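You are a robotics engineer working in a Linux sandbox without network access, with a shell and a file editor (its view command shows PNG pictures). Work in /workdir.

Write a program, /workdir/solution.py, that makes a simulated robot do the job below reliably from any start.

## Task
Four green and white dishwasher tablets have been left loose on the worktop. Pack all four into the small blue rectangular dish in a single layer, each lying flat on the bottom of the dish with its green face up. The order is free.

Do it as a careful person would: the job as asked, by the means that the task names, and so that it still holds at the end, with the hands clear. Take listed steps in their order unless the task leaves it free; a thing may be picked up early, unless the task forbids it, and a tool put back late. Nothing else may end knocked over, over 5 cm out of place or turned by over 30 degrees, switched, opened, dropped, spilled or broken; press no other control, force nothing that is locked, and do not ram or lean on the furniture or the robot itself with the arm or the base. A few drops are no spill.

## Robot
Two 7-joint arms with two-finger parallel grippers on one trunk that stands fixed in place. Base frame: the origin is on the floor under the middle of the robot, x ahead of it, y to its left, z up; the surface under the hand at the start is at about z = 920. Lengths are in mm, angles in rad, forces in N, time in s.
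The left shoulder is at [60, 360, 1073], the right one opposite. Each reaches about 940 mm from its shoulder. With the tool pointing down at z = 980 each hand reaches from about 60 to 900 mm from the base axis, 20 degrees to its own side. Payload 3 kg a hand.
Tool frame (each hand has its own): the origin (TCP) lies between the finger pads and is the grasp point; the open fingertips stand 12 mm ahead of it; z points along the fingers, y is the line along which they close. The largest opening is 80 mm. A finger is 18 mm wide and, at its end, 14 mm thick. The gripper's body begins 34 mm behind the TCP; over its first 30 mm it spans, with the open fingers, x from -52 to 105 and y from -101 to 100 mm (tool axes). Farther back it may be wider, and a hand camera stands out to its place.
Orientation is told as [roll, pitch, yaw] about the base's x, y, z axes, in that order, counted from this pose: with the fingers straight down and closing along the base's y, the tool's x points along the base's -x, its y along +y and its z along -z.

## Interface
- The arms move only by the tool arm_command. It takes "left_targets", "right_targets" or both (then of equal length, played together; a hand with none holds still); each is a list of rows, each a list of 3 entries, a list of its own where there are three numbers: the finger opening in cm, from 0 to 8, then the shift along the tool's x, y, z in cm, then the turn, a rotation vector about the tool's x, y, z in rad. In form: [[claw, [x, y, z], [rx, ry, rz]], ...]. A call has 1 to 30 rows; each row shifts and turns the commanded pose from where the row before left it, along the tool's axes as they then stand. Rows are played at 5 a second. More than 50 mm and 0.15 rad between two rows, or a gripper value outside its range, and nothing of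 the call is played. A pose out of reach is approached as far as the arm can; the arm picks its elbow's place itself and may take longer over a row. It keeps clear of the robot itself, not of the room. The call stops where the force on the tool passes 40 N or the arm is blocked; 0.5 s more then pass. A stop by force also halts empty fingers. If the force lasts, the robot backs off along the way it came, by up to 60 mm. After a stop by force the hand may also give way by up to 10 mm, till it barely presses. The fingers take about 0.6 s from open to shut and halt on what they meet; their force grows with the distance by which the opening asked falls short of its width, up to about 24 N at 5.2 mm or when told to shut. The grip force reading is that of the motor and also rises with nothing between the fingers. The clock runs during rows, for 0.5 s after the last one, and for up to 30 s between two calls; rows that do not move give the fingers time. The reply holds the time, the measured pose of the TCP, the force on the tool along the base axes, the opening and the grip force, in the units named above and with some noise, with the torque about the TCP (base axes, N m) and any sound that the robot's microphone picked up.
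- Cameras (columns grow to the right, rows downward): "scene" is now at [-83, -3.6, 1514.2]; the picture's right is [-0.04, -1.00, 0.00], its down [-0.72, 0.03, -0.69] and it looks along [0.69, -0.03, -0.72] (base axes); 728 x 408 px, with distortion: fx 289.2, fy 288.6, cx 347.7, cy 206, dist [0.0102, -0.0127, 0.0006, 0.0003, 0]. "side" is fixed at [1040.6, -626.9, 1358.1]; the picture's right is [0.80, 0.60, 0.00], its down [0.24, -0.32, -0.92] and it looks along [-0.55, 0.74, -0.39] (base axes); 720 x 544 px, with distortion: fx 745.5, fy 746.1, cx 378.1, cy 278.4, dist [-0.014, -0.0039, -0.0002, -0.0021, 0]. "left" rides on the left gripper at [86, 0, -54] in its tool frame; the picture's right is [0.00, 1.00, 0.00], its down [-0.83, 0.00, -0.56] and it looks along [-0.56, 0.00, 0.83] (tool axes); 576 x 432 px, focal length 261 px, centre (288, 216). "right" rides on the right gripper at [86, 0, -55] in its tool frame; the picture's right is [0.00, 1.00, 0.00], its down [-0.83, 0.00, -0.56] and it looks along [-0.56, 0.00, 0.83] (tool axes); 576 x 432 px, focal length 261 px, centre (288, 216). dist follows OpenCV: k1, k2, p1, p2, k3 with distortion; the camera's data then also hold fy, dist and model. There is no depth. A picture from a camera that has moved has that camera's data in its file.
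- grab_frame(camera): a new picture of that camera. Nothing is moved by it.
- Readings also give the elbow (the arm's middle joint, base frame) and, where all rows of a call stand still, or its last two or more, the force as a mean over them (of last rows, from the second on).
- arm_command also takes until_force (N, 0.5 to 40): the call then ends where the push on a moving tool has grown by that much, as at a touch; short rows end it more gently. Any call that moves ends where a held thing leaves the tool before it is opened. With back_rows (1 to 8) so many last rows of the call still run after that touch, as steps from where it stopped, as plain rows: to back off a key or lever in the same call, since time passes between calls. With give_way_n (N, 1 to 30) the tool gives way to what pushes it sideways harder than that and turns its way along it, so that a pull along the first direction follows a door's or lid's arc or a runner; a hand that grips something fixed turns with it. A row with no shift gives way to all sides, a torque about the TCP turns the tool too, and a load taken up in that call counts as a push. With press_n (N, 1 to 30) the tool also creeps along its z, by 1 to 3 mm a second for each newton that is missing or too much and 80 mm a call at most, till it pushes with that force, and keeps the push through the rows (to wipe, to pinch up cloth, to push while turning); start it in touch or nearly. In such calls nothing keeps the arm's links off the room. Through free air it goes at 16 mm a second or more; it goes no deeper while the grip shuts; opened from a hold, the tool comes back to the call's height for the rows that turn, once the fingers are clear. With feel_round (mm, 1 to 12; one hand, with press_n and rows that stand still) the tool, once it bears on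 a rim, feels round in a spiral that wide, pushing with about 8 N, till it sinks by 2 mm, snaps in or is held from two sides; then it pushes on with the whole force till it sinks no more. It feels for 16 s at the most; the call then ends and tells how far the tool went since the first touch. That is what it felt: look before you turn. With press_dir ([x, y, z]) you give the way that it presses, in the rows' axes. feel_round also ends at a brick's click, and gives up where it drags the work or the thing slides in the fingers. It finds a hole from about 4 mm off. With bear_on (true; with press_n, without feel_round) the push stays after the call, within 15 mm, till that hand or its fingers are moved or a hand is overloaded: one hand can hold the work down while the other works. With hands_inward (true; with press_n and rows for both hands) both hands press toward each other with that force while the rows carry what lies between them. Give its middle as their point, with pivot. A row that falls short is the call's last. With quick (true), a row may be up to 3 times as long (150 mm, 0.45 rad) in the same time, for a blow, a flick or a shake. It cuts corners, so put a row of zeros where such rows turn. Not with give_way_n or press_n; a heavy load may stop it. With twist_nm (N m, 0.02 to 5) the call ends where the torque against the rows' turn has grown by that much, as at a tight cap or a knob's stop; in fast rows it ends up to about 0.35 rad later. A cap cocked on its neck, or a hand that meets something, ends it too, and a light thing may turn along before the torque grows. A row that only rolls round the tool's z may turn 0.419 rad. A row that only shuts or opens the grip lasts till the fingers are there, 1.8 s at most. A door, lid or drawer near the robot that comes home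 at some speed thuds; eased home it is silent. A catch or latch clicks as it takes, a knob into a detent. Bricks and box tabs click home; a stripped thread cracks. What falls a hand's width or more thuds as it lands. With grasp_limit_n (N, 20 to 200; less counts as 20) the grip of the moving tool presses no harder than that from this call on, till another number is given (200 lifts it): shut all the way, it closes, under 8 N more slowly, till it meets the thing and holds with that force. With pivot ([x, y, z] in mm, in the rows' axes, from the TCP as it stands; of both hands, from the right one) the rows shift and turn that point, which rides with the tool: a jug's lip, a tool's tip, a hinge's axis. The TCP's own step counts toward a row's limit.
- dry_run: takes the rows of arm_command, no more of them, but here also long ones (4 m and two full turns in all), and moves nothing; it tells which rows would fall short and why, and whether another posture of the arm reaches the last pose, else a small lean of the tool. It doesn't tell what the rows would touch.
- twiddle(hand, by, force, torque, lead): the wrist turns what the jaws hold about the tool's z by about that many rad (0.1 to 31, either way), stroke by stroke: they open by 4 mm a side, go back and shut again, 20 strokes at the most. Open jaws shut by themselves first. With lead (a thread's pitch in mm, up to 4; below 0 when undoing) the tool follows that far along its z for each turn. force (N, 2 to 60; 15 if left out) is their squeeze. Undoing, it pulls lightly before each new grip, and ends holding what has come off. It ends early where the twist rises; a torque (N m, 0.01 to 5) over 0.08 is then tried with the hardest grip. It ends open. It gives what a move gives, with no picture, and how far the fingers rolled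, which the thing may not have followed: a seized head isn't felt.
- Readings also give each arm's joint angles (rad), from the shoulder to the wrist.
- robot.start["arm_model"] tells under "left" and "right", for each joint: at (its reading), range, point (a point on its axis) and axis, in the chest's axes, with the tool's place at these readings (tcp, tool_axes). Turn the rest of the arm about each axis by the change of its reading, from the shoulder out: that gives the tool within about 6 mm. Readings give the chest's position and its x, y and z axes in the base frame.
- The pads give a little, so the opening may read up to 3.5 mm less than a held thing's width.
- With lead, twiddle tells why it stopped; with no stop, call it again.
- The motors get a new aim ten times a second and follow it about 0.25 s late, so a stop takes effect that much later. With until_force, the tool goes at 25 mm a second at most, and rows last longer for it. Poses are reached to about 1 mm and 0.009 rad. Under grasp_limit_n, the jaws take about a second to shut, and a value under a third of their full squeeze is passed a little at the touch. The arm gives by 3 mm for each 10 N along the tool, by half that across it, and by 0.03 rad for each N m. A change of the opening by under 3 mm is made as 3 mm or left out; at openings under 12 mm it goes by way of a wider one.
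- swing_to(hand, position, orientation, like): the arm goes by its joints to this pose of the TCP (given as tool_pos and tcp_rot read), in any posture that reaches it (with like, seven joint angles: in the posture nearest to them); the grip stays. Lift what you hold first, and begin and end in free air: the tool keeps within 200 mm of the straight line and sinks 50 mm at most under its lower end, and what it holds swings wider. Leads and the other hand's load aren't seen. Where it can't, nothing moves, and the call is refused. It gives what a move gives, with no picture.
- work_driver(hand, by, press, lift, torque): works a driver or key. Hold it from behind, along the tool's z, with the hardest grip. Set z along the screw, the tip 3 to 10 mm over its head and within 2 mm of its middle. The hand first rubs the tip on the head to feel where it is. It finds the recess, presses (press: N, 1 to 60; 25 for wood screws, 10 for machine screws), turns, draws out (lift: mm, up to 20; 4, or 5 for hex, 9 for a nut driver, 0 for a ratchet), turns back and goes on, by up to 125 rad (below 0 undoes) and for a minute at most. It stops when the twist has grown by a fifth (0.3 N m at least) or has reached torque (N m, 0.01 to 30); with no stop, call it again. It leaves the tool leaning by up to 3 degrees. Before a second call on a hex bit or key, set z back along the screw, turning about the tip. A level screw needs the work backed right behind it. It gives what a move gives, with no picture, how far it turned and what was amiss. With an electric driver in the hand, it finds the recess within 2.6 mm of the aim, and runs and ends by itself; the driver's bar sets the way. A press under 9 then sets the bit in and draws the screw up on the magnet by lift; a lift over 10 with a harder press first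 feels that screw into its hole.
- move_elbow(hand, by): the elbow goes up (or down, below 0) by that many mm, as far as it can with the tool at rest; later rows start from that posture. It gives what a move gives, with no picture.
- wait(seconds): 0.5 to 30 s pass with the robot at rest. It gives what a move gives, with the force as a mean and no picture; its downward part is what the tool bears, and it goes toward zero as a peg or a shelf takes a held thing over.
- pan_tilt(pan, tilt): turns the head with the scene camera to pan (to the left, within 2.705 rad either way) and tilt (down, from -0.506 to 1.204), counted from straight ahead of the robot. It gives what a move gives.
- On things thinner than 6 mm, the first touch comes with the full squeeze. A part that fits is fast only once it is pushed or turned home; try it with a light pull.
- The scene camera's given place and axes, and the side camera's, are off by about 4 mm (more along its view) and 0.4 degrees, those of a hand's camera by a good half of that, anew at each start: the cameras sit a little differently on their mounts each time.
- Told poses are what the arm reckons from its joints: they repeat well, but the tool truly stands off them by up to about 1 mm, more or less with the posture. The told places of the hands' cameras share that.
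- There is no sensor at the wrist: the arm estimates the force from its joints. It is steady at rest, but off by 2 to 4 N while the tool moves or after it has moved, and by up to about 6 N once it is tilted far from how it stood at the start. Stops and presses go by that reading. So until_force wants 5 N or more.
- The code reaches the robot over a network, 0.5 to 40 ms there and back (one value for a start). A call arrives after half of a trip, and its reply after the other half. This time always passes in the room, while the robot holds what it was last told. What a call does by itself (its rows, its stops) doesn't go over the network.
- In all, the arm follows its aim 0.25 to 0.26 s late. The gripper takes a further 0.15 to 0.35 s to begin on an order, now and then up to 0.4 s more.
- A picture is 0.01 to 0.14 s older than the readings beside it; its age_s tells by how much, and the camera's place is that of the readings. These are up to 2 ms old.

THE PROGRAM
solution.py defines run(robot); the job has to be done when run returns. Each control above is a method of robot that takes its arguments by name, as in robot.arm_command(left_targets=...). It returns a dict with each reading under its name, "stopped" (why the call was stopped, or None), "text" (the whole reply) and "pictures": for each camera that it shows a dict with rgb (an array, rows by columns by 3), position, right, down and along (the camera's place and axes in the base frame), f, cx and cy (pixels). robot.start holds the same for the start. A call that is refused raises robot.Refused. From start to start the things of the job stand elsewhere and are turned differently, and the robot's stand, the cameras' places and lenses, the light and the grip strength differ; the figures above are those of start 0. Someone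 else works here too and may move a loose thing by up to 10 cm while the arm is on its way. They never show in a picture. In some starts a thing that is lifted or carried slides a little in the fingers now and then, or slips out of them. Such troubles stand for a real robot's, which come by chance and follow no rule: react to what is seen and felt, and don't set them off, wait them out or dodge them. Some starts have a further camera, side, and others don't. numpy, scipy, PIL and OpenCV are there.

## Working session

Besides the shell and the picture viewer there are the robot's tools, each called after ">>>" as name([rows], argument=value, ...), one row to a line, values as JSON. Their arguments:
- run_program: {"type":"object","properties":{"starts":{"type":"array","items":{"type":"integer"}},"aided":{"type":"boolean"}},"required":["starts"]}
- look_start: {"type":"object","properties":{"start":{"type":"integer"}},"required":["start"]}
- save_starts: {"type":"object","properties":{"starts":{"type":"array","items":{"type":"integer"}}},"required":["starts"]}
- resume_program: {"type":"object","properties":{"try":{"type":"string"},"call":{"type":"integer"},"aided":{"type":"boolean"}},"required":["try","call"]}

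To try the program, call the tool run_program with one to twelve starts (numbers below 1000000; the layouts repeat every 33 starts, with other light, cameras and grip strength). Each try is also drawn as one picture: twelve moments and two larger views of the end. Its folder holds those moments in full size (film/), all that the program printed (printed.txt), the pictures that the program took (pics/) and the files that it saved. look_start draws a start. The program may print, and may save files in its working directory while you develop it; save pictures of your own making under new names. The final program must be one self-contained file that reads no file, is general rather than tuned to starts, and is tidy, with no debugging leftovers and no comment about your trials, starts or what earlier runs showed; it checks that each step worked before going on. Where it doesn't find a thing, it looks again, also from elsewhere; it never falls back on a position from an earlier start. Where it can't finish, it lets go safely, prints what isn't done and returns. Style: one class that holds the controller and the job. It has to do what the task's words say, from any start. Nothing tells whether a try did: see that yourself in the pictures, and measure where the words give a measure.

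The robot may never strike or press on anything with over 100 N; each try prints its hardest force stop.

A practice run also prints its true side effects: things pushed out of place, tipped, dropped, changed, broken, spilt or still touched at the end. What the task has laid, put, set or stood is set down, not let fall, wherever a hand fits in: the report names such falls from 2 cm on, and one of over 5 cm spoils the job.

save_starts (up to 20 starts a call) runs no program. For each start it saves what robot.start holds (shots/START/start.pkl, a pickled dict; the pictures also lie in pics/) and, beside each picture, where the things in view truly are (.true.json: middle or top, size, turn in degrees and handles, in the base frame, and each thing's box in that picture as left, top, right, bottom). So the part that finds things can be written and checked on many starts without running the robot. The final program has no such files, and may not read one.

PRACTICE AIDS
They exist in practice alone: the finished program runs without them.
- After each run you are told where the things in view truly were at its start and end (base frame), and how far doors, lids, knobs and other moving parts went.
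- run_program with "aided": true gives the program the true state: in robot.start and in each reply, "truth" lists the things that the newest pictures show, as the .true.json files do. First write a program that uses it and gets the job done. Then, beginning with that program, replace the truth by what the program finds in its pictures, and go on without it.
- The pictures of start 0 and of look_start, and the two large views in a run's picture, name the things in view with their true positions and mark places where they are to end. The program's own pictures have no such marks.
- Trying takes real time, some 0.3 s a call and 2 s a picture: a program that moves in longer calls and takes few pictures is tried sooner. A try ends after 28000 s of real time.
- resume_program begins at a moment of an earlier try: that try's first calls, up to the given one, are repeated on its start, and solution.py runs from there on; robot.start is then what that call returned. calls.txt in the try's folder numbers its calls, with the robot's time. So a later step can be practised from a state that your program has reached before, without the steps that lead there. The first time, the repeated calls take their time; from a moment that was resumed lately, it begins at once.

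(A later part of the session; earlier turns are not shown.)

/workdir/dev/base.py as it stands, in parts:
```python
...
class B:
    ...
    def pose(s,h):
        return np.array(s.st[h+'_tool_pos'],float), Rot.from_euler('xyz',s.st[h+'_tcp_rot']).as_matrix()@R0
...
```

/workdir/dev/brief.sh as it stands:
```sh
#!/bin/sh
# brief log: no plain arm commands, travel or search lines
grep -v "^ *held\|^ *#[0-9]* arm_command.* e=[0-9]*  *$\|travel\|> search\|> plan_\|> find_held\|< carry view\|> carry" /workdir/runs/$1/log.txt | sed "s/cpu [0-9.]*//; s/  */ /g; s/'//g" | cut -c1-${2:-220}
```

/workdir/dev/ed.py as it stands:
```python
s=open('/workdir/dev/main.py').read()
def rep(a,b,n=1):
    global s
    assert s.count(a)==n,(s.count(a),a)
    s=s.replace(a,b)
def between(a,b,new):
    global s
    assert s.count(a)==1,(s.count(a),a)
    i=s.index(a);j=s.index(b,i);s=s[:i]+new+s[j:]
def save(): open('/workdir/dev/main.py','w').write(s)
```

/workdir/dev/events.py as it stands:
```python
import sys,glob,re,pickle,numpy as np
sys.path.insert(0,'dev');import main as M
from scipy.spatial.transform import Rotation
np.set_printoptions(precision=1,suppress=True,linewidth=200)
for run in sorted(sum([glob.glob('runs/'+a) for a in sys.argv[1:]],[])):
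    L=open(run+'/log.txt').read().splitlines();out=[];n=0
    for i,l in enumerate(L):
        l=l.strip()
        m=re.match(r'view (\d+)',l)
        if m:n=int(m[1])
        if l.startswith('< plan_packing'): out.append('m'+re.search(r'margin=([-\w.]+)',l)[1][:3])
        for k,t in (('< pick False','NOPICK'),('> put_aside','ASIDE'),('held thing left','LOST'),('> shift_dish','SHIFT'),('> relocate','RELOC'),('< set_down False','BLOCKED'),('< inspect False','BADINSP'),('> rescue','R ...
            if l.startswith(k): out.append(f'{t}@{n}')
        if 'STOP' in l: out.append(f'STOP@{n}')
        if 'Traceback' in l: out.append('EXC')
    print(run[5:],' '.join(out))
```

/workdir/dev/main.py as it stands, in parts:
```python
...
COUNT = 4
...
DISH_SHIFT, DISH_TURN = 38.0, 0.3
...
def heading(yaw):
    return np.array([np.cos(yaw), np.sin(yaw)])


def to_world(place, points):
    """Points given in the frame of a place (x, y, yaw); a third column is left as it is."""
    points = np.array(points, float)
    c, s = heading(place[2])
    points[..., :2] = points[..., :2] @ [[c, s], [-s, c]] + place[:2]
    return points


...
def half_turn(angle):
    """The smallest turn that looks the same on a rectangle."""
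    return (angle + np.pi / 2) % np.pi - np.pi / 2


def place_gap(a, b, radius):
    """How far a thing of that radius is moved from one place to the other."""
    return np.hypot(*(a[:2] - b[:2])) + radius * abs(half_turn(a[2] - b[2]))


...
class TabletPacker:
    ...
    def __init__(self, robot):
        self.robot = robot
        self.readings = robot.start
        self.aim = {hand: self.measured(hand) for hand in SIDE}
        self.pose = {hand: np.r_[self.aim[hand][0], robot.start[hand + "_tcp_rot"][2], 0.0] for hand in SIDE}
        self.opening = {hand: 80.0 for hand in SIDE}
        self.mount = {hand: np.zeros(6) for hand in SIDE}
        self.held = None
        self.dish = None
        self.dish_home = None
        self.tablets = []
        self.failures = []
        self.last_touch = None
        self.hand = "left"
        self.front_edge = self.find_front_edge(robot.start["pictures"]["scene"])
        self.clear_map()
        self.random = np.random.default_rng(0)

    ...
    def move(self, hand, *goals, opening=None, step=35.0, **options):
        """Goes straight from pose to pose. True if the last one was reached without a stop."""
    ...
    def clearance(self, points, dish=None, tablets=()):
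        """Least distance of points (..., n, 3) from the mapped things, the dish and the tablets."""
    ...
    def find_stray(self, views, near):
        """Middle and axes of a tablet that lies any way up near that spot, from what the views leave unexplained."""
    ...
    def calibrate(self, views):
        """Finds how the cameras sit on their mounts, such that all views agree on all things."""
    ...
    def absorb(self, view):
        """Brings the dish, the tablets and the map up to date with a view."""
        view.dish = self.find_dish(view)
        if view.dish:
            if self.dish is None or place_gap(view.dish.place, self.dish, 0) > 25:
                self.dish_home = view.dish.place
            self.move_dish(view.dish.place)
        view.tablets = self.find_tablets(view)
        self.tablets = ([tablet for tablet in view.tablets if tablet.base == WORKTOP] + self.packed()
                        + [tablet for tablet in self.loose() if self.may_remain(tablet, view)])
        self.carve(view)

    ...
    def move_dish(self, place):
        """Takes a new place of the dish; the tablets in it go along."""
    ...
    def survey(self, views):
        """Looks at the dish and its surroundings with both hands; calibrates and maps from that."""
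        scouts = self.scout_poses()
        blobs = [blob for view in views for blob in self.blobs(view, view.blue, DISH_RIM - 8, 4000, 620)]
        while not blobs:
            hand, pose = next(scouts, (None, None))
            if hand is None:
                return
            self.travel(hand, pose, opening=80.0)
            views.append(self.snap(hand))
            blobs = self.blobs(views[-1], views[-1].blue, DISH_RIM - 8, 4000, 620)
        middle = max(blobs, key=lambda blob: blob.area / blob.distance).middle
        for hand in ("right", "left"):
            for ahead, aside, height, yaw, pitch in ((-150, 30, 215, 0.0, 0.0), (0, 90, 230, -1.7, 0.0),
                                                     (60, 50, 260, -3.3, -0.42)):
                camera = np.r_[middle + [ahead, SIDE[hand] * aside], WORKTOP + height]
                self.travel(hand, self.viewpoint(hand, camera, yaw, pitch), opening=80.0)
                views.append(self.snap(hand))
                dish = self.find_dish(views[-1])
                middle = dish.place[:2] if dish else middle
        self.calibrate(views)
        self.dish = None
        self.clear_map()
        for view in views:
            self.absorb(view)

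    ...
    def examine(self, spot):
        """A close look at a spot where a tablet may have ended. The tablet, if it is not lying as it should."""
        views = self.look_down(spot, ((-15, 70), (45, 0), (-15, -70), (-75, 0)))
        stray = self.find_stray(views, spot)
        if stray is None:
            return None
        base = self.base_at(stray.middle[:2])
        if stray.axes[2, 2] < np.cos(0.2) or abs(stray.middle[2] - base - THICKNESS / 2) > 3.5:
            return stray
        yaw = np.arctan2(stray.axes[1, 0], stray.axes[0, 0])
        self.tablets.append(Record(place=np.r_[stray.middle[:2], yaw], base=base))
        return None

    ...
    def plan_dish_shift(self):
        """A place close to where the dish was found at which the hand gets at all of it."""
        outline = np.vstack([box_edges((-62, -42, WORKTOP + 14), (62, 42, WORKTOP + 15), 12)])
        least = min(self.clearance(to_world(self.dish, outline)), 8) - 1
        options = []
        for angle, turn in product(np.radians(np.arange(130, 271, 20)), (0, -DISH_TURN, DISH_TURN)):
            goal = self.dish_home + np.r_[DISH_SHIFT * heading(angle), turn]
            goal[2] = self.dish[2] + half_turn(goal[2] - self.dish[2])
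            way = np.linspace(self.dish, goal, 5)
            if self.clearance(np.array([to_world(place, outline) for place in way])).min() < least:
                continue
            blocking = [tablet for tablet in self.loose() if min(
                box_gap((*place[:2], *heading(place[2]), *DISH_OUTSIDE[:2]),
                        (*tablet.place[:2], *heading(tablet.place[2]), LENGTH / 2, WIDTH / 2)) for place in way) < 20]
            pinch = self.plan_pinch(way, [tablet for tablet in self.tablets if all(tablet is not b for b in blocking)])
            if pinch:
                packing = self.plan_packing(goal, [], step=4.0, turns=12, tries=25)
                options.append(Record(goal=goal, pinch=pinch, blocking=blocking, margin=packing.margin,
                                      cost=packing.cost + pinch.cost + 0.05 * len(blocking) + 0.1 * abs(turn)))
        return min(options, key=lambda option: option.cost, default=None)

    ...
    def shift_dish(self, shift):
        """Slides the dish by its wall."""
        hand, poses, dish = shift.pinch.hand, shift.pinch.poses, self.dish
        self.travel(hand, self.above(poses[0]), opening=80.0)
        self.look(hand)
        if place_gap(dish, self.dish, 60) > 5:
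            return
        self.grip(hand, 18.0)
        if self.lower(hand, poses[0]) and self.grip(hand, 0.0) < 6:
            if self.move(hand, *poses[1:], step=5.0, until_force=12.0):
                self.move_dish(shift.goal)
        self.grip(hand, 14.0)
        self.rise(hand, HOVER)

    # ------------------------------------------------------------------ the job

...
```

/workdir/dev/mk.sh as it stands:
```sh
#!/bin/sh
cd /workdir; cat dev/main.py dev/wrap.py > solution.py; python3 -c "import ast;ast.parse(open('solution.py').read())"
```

```bash
cd /workdir; python3 dev/events.py '009*'; dev/brief.sh 009_start7 260 | head -120
```

```text
009_start1 survey@0 m4.9 m4.9 m4.9 m4.7
009_start5 survey@0 m5.8 m5.8 m5.8 m5.8 NOPICK@21 m5.8
009_start7 survey@0 m0.9 RELOC@8 NOPICK@9 m0.9 RELOC@11 ASIDE@12 m1.0 SHIFT@16 m5.8 m5.8 m5.8 m5.8
009_start9 survey@0 m4.5 m4.5 m4.2 m4.8
 > survey t=0.0 
 view None left dish None [([684.74 324.24 0.25], 920.0, ), ([666.05 121.99 0.18], 920.0, )] known 2 0 
 view None right dish ([784.38 82.91 4.65], ) [([665.4 124.17 0.18], 920.0, ), ([573.18 52.37 2.67], 920.0, ), ([519.36 -11.53 0.51], 920.0, )] known 4 0 
 view 1 right dish ([783.97 82.02 4.65], err[-1. -1. -0.3]) [([664.77 123.86 0.18], 920.0, err[-1.2 -0.1 0.1])] known 4 0 
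 view 2 right dish ([784.2 83.17 4.66], err[-0.8 0.2 -0.1]) [([684.15 324.27 0.25], 920.0, err[ 0.1 -0.7 -0.6]), ([665.13 124.39 0.17], 920.0, err[-0.9 0.4 -0.3]), ([572.54 52.53 2.68], 920.0, err[-1.5 0.5 0.4]), ([519.15 -11.2 0.52], 920.0, err[-1.9 0.8 -0.2]
 view 3 right dish ([784.33 83.45 4.66], err[-0.7 0.4 -0.3]) [([573.61 53.31 2.68], 920.0, err[-0.4 1.3 0.5])] known 4 0 
 view 4 left dish ([786.19 82.26 4.66], err[ 1.2 -0.7 -0.3]) [([666.32 124.14 0.17], 920.0, err[ 0.3 0.1 -0. ])] known 4 0 
 view 5 left dish ([785.03 82.8 1.51], err[ 0. -0.2 -0.2]) [([521.05 -11.52 0.54], 920.0, err[0.1 0.5 1.1]), ([574.03 52.38 2.68], 920.0, err[0. 0.4 0.3]), ([665.92 124.66 0.17], 920.0, err[-0.1 0.7 -0.2])] known 4 0 
 view 6 left dish ([785.4 82.74 1.51], err[ 0.4 -0.3 -0.3]) [([574.43 52.22 2.66], 920.0, err[ 0.4 0.2 -0.4]), ([666.19 124.41 0.18], 920.0, err[0.2 0.4 0.3])] known 4 0 
 > inspect t=27.3 [] 
 view 7 left dish ([785.14 83.58 1.51], err[ 0.1 0.6 -0.2]) [([573.95 52.57 2.69], 920.0, err[-0. 0.6 1. ])] known 4 0 
 view 8 left dish ([785.19 82.33 1.51], err[ 0.2 -0.7 -0.2]) [([666.05 124.17 0.18], 920.0, err[0.1 0.2 0.1])] known 4 0 
 < inspect True 
 < plan_packing {cost=2.22, margin=0.99, slots=[[-30. -12. 0.7 25. 1.82 0.38] [ 28. 20. 0. 25. 3. 0.38] [ -8. 10. 2.27 25. 1.82 0.37] [ 26. -20. 0. 25. 4.5 0.12]]} 
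 < plan_dish_shift {cost=0.32, margin=5.27, goal=[746.96 76.31 4.95]} 
 > relocate t=35.9 [[{place=[666.05 124.17 0.18], base=920.00}]] 
 > pick t=35.9 [{hand=left, pose=[666.05 124.17 934.5 0.18 0. ], span=25.00, opening=39.00, cost=0.01}] 
 view 9 left dish None [] known 3 0 
 < pick False 
 < relocate True 
 > inspect t=48.5 [] 
 view 10 left dish ([785.44 83.82 1.51], err[ 0.4 0.8 -0.3]) [([700.78 173.92 0.12], 920.0, err[-0.2 1.9 -0. ])] known 4 0 
 view 11 left dish ([785.51 82.56 4.66], err[ 0.5 -0.4 -0.2]) [([684.42 326.58 0.26], 920.0, err[ 0.4 1.6 -0.2]), ([700.91 173.02 0.12], 920.0, err[-0.1 1. 0.1])] known 4 0 
 < inspect True 
 < plan_packing {cost=2.22, margin=0.99, slots=[[-30. -12. 0.7 25. 1.82 0.38] [ 28. 20. 0. 25. 3. 0.38] [ -8. 10. 2.27 25. 1.82 0.37] [ 26. -20. 0. 25. 4.5 0.12]]} 
 < plan_dish_shift {cost=0.27, margin=4.98, goal=[746.96 76.31 4.95]} 
 > relocate t=56.4 [[{place=[700.91 173.02 0.12], base=920.00}]] 
 > pick t=56.4 [{hand=left, pose=[699.46 172.84 936.11 0.12 0.21], span=25.00, opening=39.00, cost=0.02}] 
 view 12 left dish None [([701.72 172.91 0.13], 920.0, err[0.7 0.9 0.2])] known 4 0 
 > seize t=69.0 
 < seize True 
 < pick True 
 > put_aside t=74.0 [0.21] 
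 view 13 left dish None [([685.47 325.26 0.25], 920.0, err[ 1.5 0.3 -0.4]), ([575.22 50.46 2.68], 920.0, err[ 1.2 -1.5 0.4])] known 3 0 
 > set_down t=77.0 [[518.96 134.86 935.89 0.13 0.21]] 
 view 14 left dish None [([686.71 326.59 0.25], 920.0, err[ 2.7 1.6 -0.7]), ([575.7 50.75 2.67], 920.0, err[ 1.7 -1.3 0.2]), ([520.1 134.82 0.12], 920.0, err[ 2.1 -0.2 -0. ])] known 4 0 
 < relocate True 
 > inspect t=83.1 [] 
 view 15 left dish ([785.58 83.52 1.52], err[ 0.6 0.5 -0.1]) [([574.72 52.53 2.68], 920.0, err[0.7 0.5 0.5])] known 4 0 
 view 16 left dish ([785.54 83.2 4.66], err[ 0.5 0.2 -0.1]) [] known 4 0 
 < inspect True 
 < plan_packing {cost=2.34, margin=1.00, slots=[[-30. -12. 0.7 25. 1.82 0.4 ] [ 30. 20. 0. 25. 1. 0.76] [ -6. 8. 2.27 25. 3.82 0.11] [ 28. -20. 0. 25. 3. 0.22]]} 
 < plan_dish_shift {cost=0.21, margin=4.64, goal=[746.96 76.31 4.95]} 
 > shift_dish t=91.6 [{cost=0.21, margin=4.64, goal=[746.96 76.31 4.95]}] 
 view 17 left dish ([785.38 83.33 1.53], err[0.4 0.3 0.4]) [] known 4 0 
 > inspect t=115.0 [] 
 view 18 left dish ([747.88 78.11 4.95], err[ 0.9 1.1 -0.6]) [([518.67 136.24 0.12], 920.0, err[ 0.7 1.2 -0.1])] known 4 0 
 view 19 left dish ([747.49 76.72 1.81], err[ 0.5 -0.3 -0.5]) [([573.67 51.94 2.68], 920.0, err[-0.3 -0.1 0.3]), ([684.52 326.75 0.26], 920.0, err[ 0.5 1.8 -0. ])] known 4 0 
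 < inspect True 
 < plan_packing {cost=0.15, margin=5.80, slots=[[ -6. -22. 0. 35. 7.5 0.01] [ -8. 16. 0. 25. 8.5 0.02] [-42. 0. 1.57 35. 5.8 0.05] [ 34. 2. 1.92 25. 7.28 0.03]]} 
 < plan_transfer [{hand=left, pose=[573.67 51.94 934.5 1.1 0. ], span=35.00, opening=49.00, cost=0.01}, [724.7 77.43 938.5 0.23 0. ]] 
 > pick t=122.5 [{hand=left, pose=[573.67 51.94 934.5 1.1 0. ], span=35.00, opening=49.00, cost=0.01}] 
 view 20 left dish None [([574.88 52.79 2.67], 920.0, err[0.9 0.8 0.1]), ([521.14 -11.78 0.53], 920.0, err[0.1 0.2 0.1])] known 4 0 
 > seize t=130.2 
 < seize True 
 < pick True 
 view 21 left dish ([748.55 76.63 4.94], err[ 1.5 -0.4 -0.9]) [] known 3 0 
 > set_down t=138.0 [[725.81 77.13 938.93 0.23 0. ]] 
 > inspect t=143.8 [] 
 view 22 left dish ([747.72 77.55 4.95], err[ 0.7 0.5 -0.4]) [([725.17 77.72 1.79], 924.0, err[ 0.2 0.7 -0.3])] known 3 0 
 view 23 left dish ([747.86 76.37 4.95], err[ 0.9 -0.6 -0.5]) [([518.4 134.88 0.12], 920.0, err[ 0.4 -0.1 -0.1]), ([725.46 76.47 1.79], 924.0, err[ 0.5 -0.5 -0.2]), ([684.81 326.44 0.27], 920.0, err[0.8 1.4 0.3])] known 3 0 
 < inspect True 
 < plan_packing {cost=0.13, margin=5.80, slots=[[ -8. 16. 0. 25. 7.62 0.02] [ 34. 2. 1.92 25. 6.86 0.04] [-42. 0. 1.57 35. 5.8 0.06]]} 
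 < plan_transfer [{hand=left, pose=[683.4 326.06 936.11 -2.88 -0.21], span=25.00, opening=39.00, cost=0.02}, [760.13 87.55 940.11 -2.91 -0.21]] 
 > pick t=151.2 [{hand=left, pose=[683.4 326.06 936.11 -2.88 -0.21], span=25.00, opening=39.00, cost=0.02}] 
 view 24 left dish None [([683.44 324.66 0.26], 920.0, err[-0.6 -0.3 -0.2])] known 3 1 
 > seize t=154.2 
 < seize True 
 < pick True 
 view 25 left dish ([746.46 76.4 4.96], err[-0.5 -0.6 -0.1]) [] known 2 1 
 > set_down t=163.8 [[758.36 88.03 940.22 -2.9 -0.21]] 
 > inspect t=169.6 [] 
 view 26 left dish ([747.67 77.61 4.95], err[ 0.7 0.6 -0.5]) [([725.18 77.82 1.79], 924.0, err[ 0.2 0.8 -0.6]), ([760.96 88.9 0.24], 924.0, err[-0. 0.9 -0. ])] known 2 1 
 view 27 left dish ([747.78 76.97 4.95], err[ 0.8 -0. -0.5]) [([518.43 135.62 0.12], 920.0, err[0.4 0.6 0.1]), ([725.4 77.04 1.78], 924.0, err[ 0.4 0. -0.9]), ([761.15 88.16 0.24], 924.0, err[ 0.1 0.2 -0.2])] known 2 1 
 < inspect True 
 < plan_packing {cost=0.11, margin=5.80, slots=[[ 34. 2. 1.92 25. 6.79 0.05] [-42. 0. 1.57 35. 5.8 0.07]]} 
 < plan_transfer [{hand=left, pose=[516.98 135.44 936.11 0.12 0.21], span=25.00, opening=39.00, cost=0.02}, [756.85 45.59 940.11 -0.99 0.21]] 
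 > pick t=174.1 [{hand=left, pose=[516.98 135.44 936.11 0.12 0.21], span=25.00, opening=39.00, cost=0.02}] 
 view 28 left dish None [([519.59 134.74 0.12], 920.0, err[ 1.6 -0.3 0. ])] known 2 2 
 > seize t=179.9 
 < seize True 
 < pick True 
 view 29 left dish ([747.38 77.81 4.95], err[ 0.4 0.8 -0.5]) [([762.02 88.55 0.25], 924.0, err[1. 0.6 0.2]), ([725.33 77.18 1.79], 924.0, err[ 0.3 0.2 -0.5])] known 1 2 
 > set_down t=189.8 [[756.65 46.55 940.17 -0.99 0.21]] 
 > inspect t=195.7 [] 
 view 30 left dish ([747.94 77.84 1.81], err[ 0.9 0.8 -0.6]) [([725.33 78.03 1.79], 924.0, err[ 0.3 1. -0.5]), ([757.02 46.45 5.28], 924.0, err[ 0. 0.4 -0.3]), ([761.2 89.11 0.24], 924.0, err[0.2 1.1 0. ])] known 1 2 
 view 31 left dish ([747.85 76.5 4.95], err[ 0.8 -0.5 -0.5]) [([725.5 76.47 1.8 ], 924.0, err[ 0.5 -0.5 -0.1]), ([757.21 44.82 2.15], 924.0, err[ 0.2 -1.2 0.4]), ([761.23 87.59 0.25], 924.0, err[ 0.2 -0.4 0.2])] known 1 2 
 < inspect True 
 < plan_packing {cost=0.06, margin=5.80, slots=[[-42. 0. 1.57 35. 5.8 0.06]]} 
 < plan_transfer [{hand=left, pose=[521.87 -13.04 936.11 -1.04 -0.21], span=35.00, opening=49.00, cost=0.02}, [738.37 115.92 940.11 -1.33 -0.21]] 
 > pick t=201.9 [{hand=left, pose=[521.87 -13.04 936.11 -1.04 -0.21], span=35.00, opening=49.00, cost=0.02}] 
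 view 32 left dish None [([521.37 -12.78 0.51], 920.0, err[ 0.4 -0.8 -0.9])] known 1 3 
 > seize t=205.7 
 < seize True 
 < pick True 
 view 33 left dish ([746.36 76.83 4.93], err[-0.6 -0.2 -1.7]) [([756.84 44.68 2.15], 924.0, err[-0.2 -1.3 0.4])] known 0 3 
 > set_down t=214.1 [[737.41 116.61 940.13 -1.36 -0.21]] 
 > inspect t=219.8 [] 
 view 34 left dish ([748.12 78.24 4.95], err[ 1.1 1.2 -0.5]) [([725.43 78.59 1.78], 924.0, err[ 0.4 1.6 -1. ]), ([757.29 46.88 2.14], 924.0, err[ 0.3 0.9 -0.2]), ([738.56 120.07 0.21], 924.0, err[ 0.6 2.1 -0.7]), ([761.34 89.71 0.24], 924.0, err[ 0.3 1.7 -0. ]
 view 35 left dish ([747.68 76.74 4.95], err[ 0.7 -0.3 -0.5]) [([725.26 76.8 1.79], 924.0, err[ 0.3 -0.2 -0.7]), ([757. 45.09 2.15], 924.0, err[ 0. -0.9 0.2]), ([738.45 118.13 0.22], 924.0, err[ 0.4 0.1 -0.4]), ([761.12 87.84 0.25], 924.0, err[ 0.1 -0.2 0.3])]
 < inspect True 
 > abandon t=225.1 [] 
```

View /workdir/runs/009_start7/film.png

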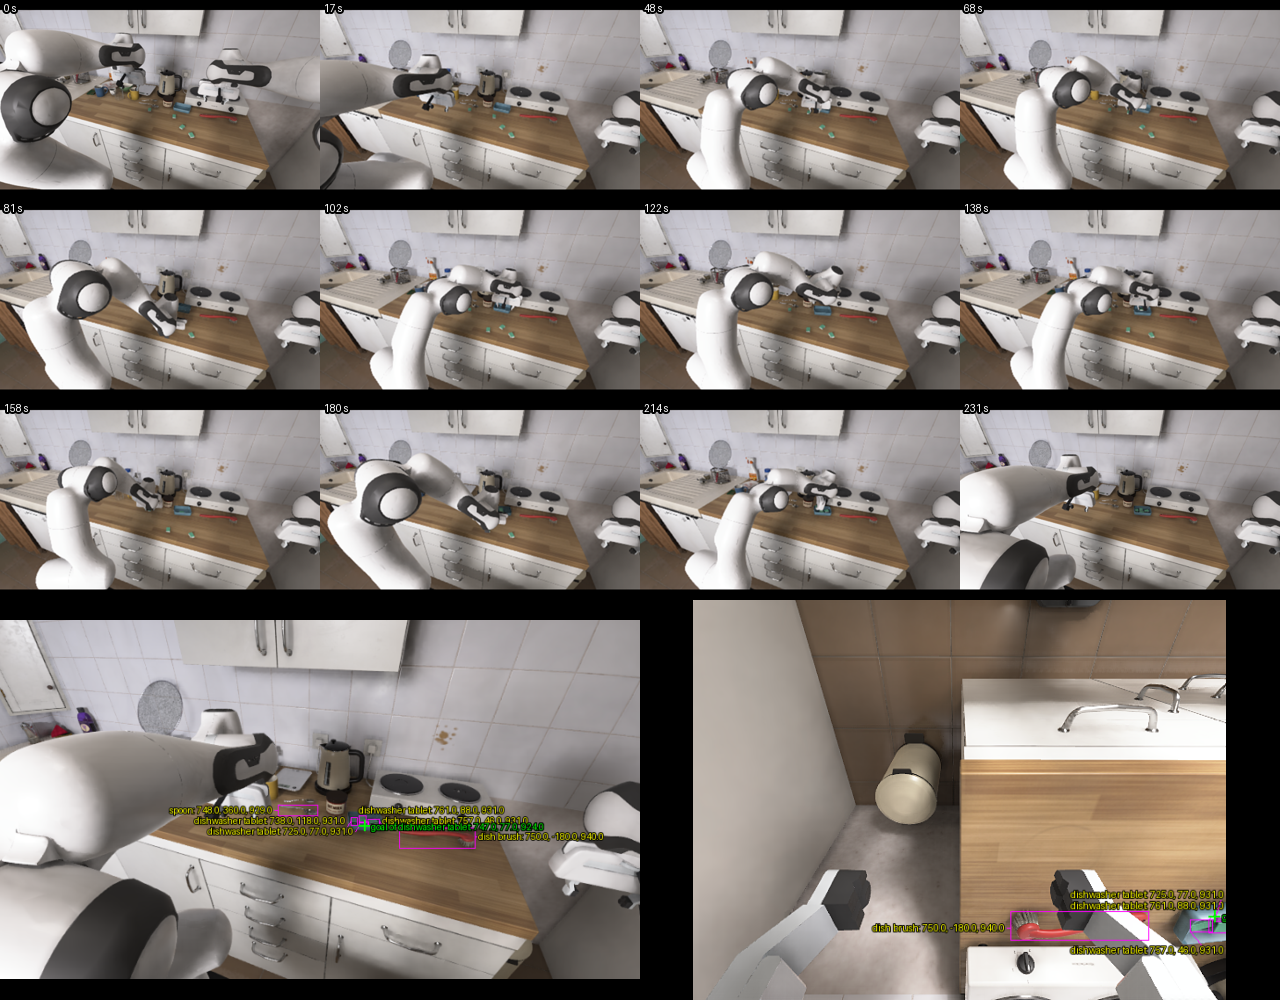

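```bash
cd /workdir; cat > /tmp/e.py <<'EOF'
exec(open('/workdir/dev/ed.py').read())
rep("        self.dish_home = None\n", "        self.dish_slid = np.zeros(3)  # by the robot, in all\n")
rep("""            if self.dish is None or place_gap(view.dish.place, self.dish, 0) > 25:
                self.dish_home = view.dish.place
""", "")
rep("""        self.calibrate(views)
        self.dish = None
""", """        self.dish = None
        self.calibrate(views)
""")
rep("""            goal = self.dish_home + np.r_[DISH_SHIFT * heading(angle), turn]
            goal[2] = self.dish[2] + half_turn(goal[2] - self.dish[2])
            way = np.linspace(self.dish, goal, 5)
            if self.clearance(np.array([to_world(place, outline) for place in way])).min() < least:
                continue
""", """            slide = np.r_[DISH_SHIFT * heading(angle), turn] - self.dish_slid
            goal = self.dish + slide
            way = np.linspace(self.dish, goal, 5)
            too_far = np.hypot(*slide[:2]) > DISH_SHIFT + 1 or abs(slide[2]) > DISH_TURN + 0.1
            if too_far or self.clearance(np.array([to_world(place, outline) for place in way])).min() < least:
                continue
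""")
rep("""            if self.move(hand, *poses[1:], step=5.0, until_force=12.0):
                self.move_dish(shift.goal)
""", """            self.move(hand, *poses[1:], step=5.0, until_force=12.0)
            share = np.linalg.norm((self.pose[hand] - poses[0])[:2]) / np.linalg.norm((poses[-1] - poses[0])[:2])
            slide = min(share, 1) * (shift.goal - dish)
            self.dish_slid += slide
            self.move_dish(self.dish + slide)
""")
rep("""        stray = self.find_stray(views, spot)
        if stray is None:
""", """        stray = self.find_stray(views, spot) if len(self.tablets) < COUNT else None
        if stray is None:
""")
save()
EOF
python3 /tmp/e.py && dev/mk.sh
```

```text
(no output)
```

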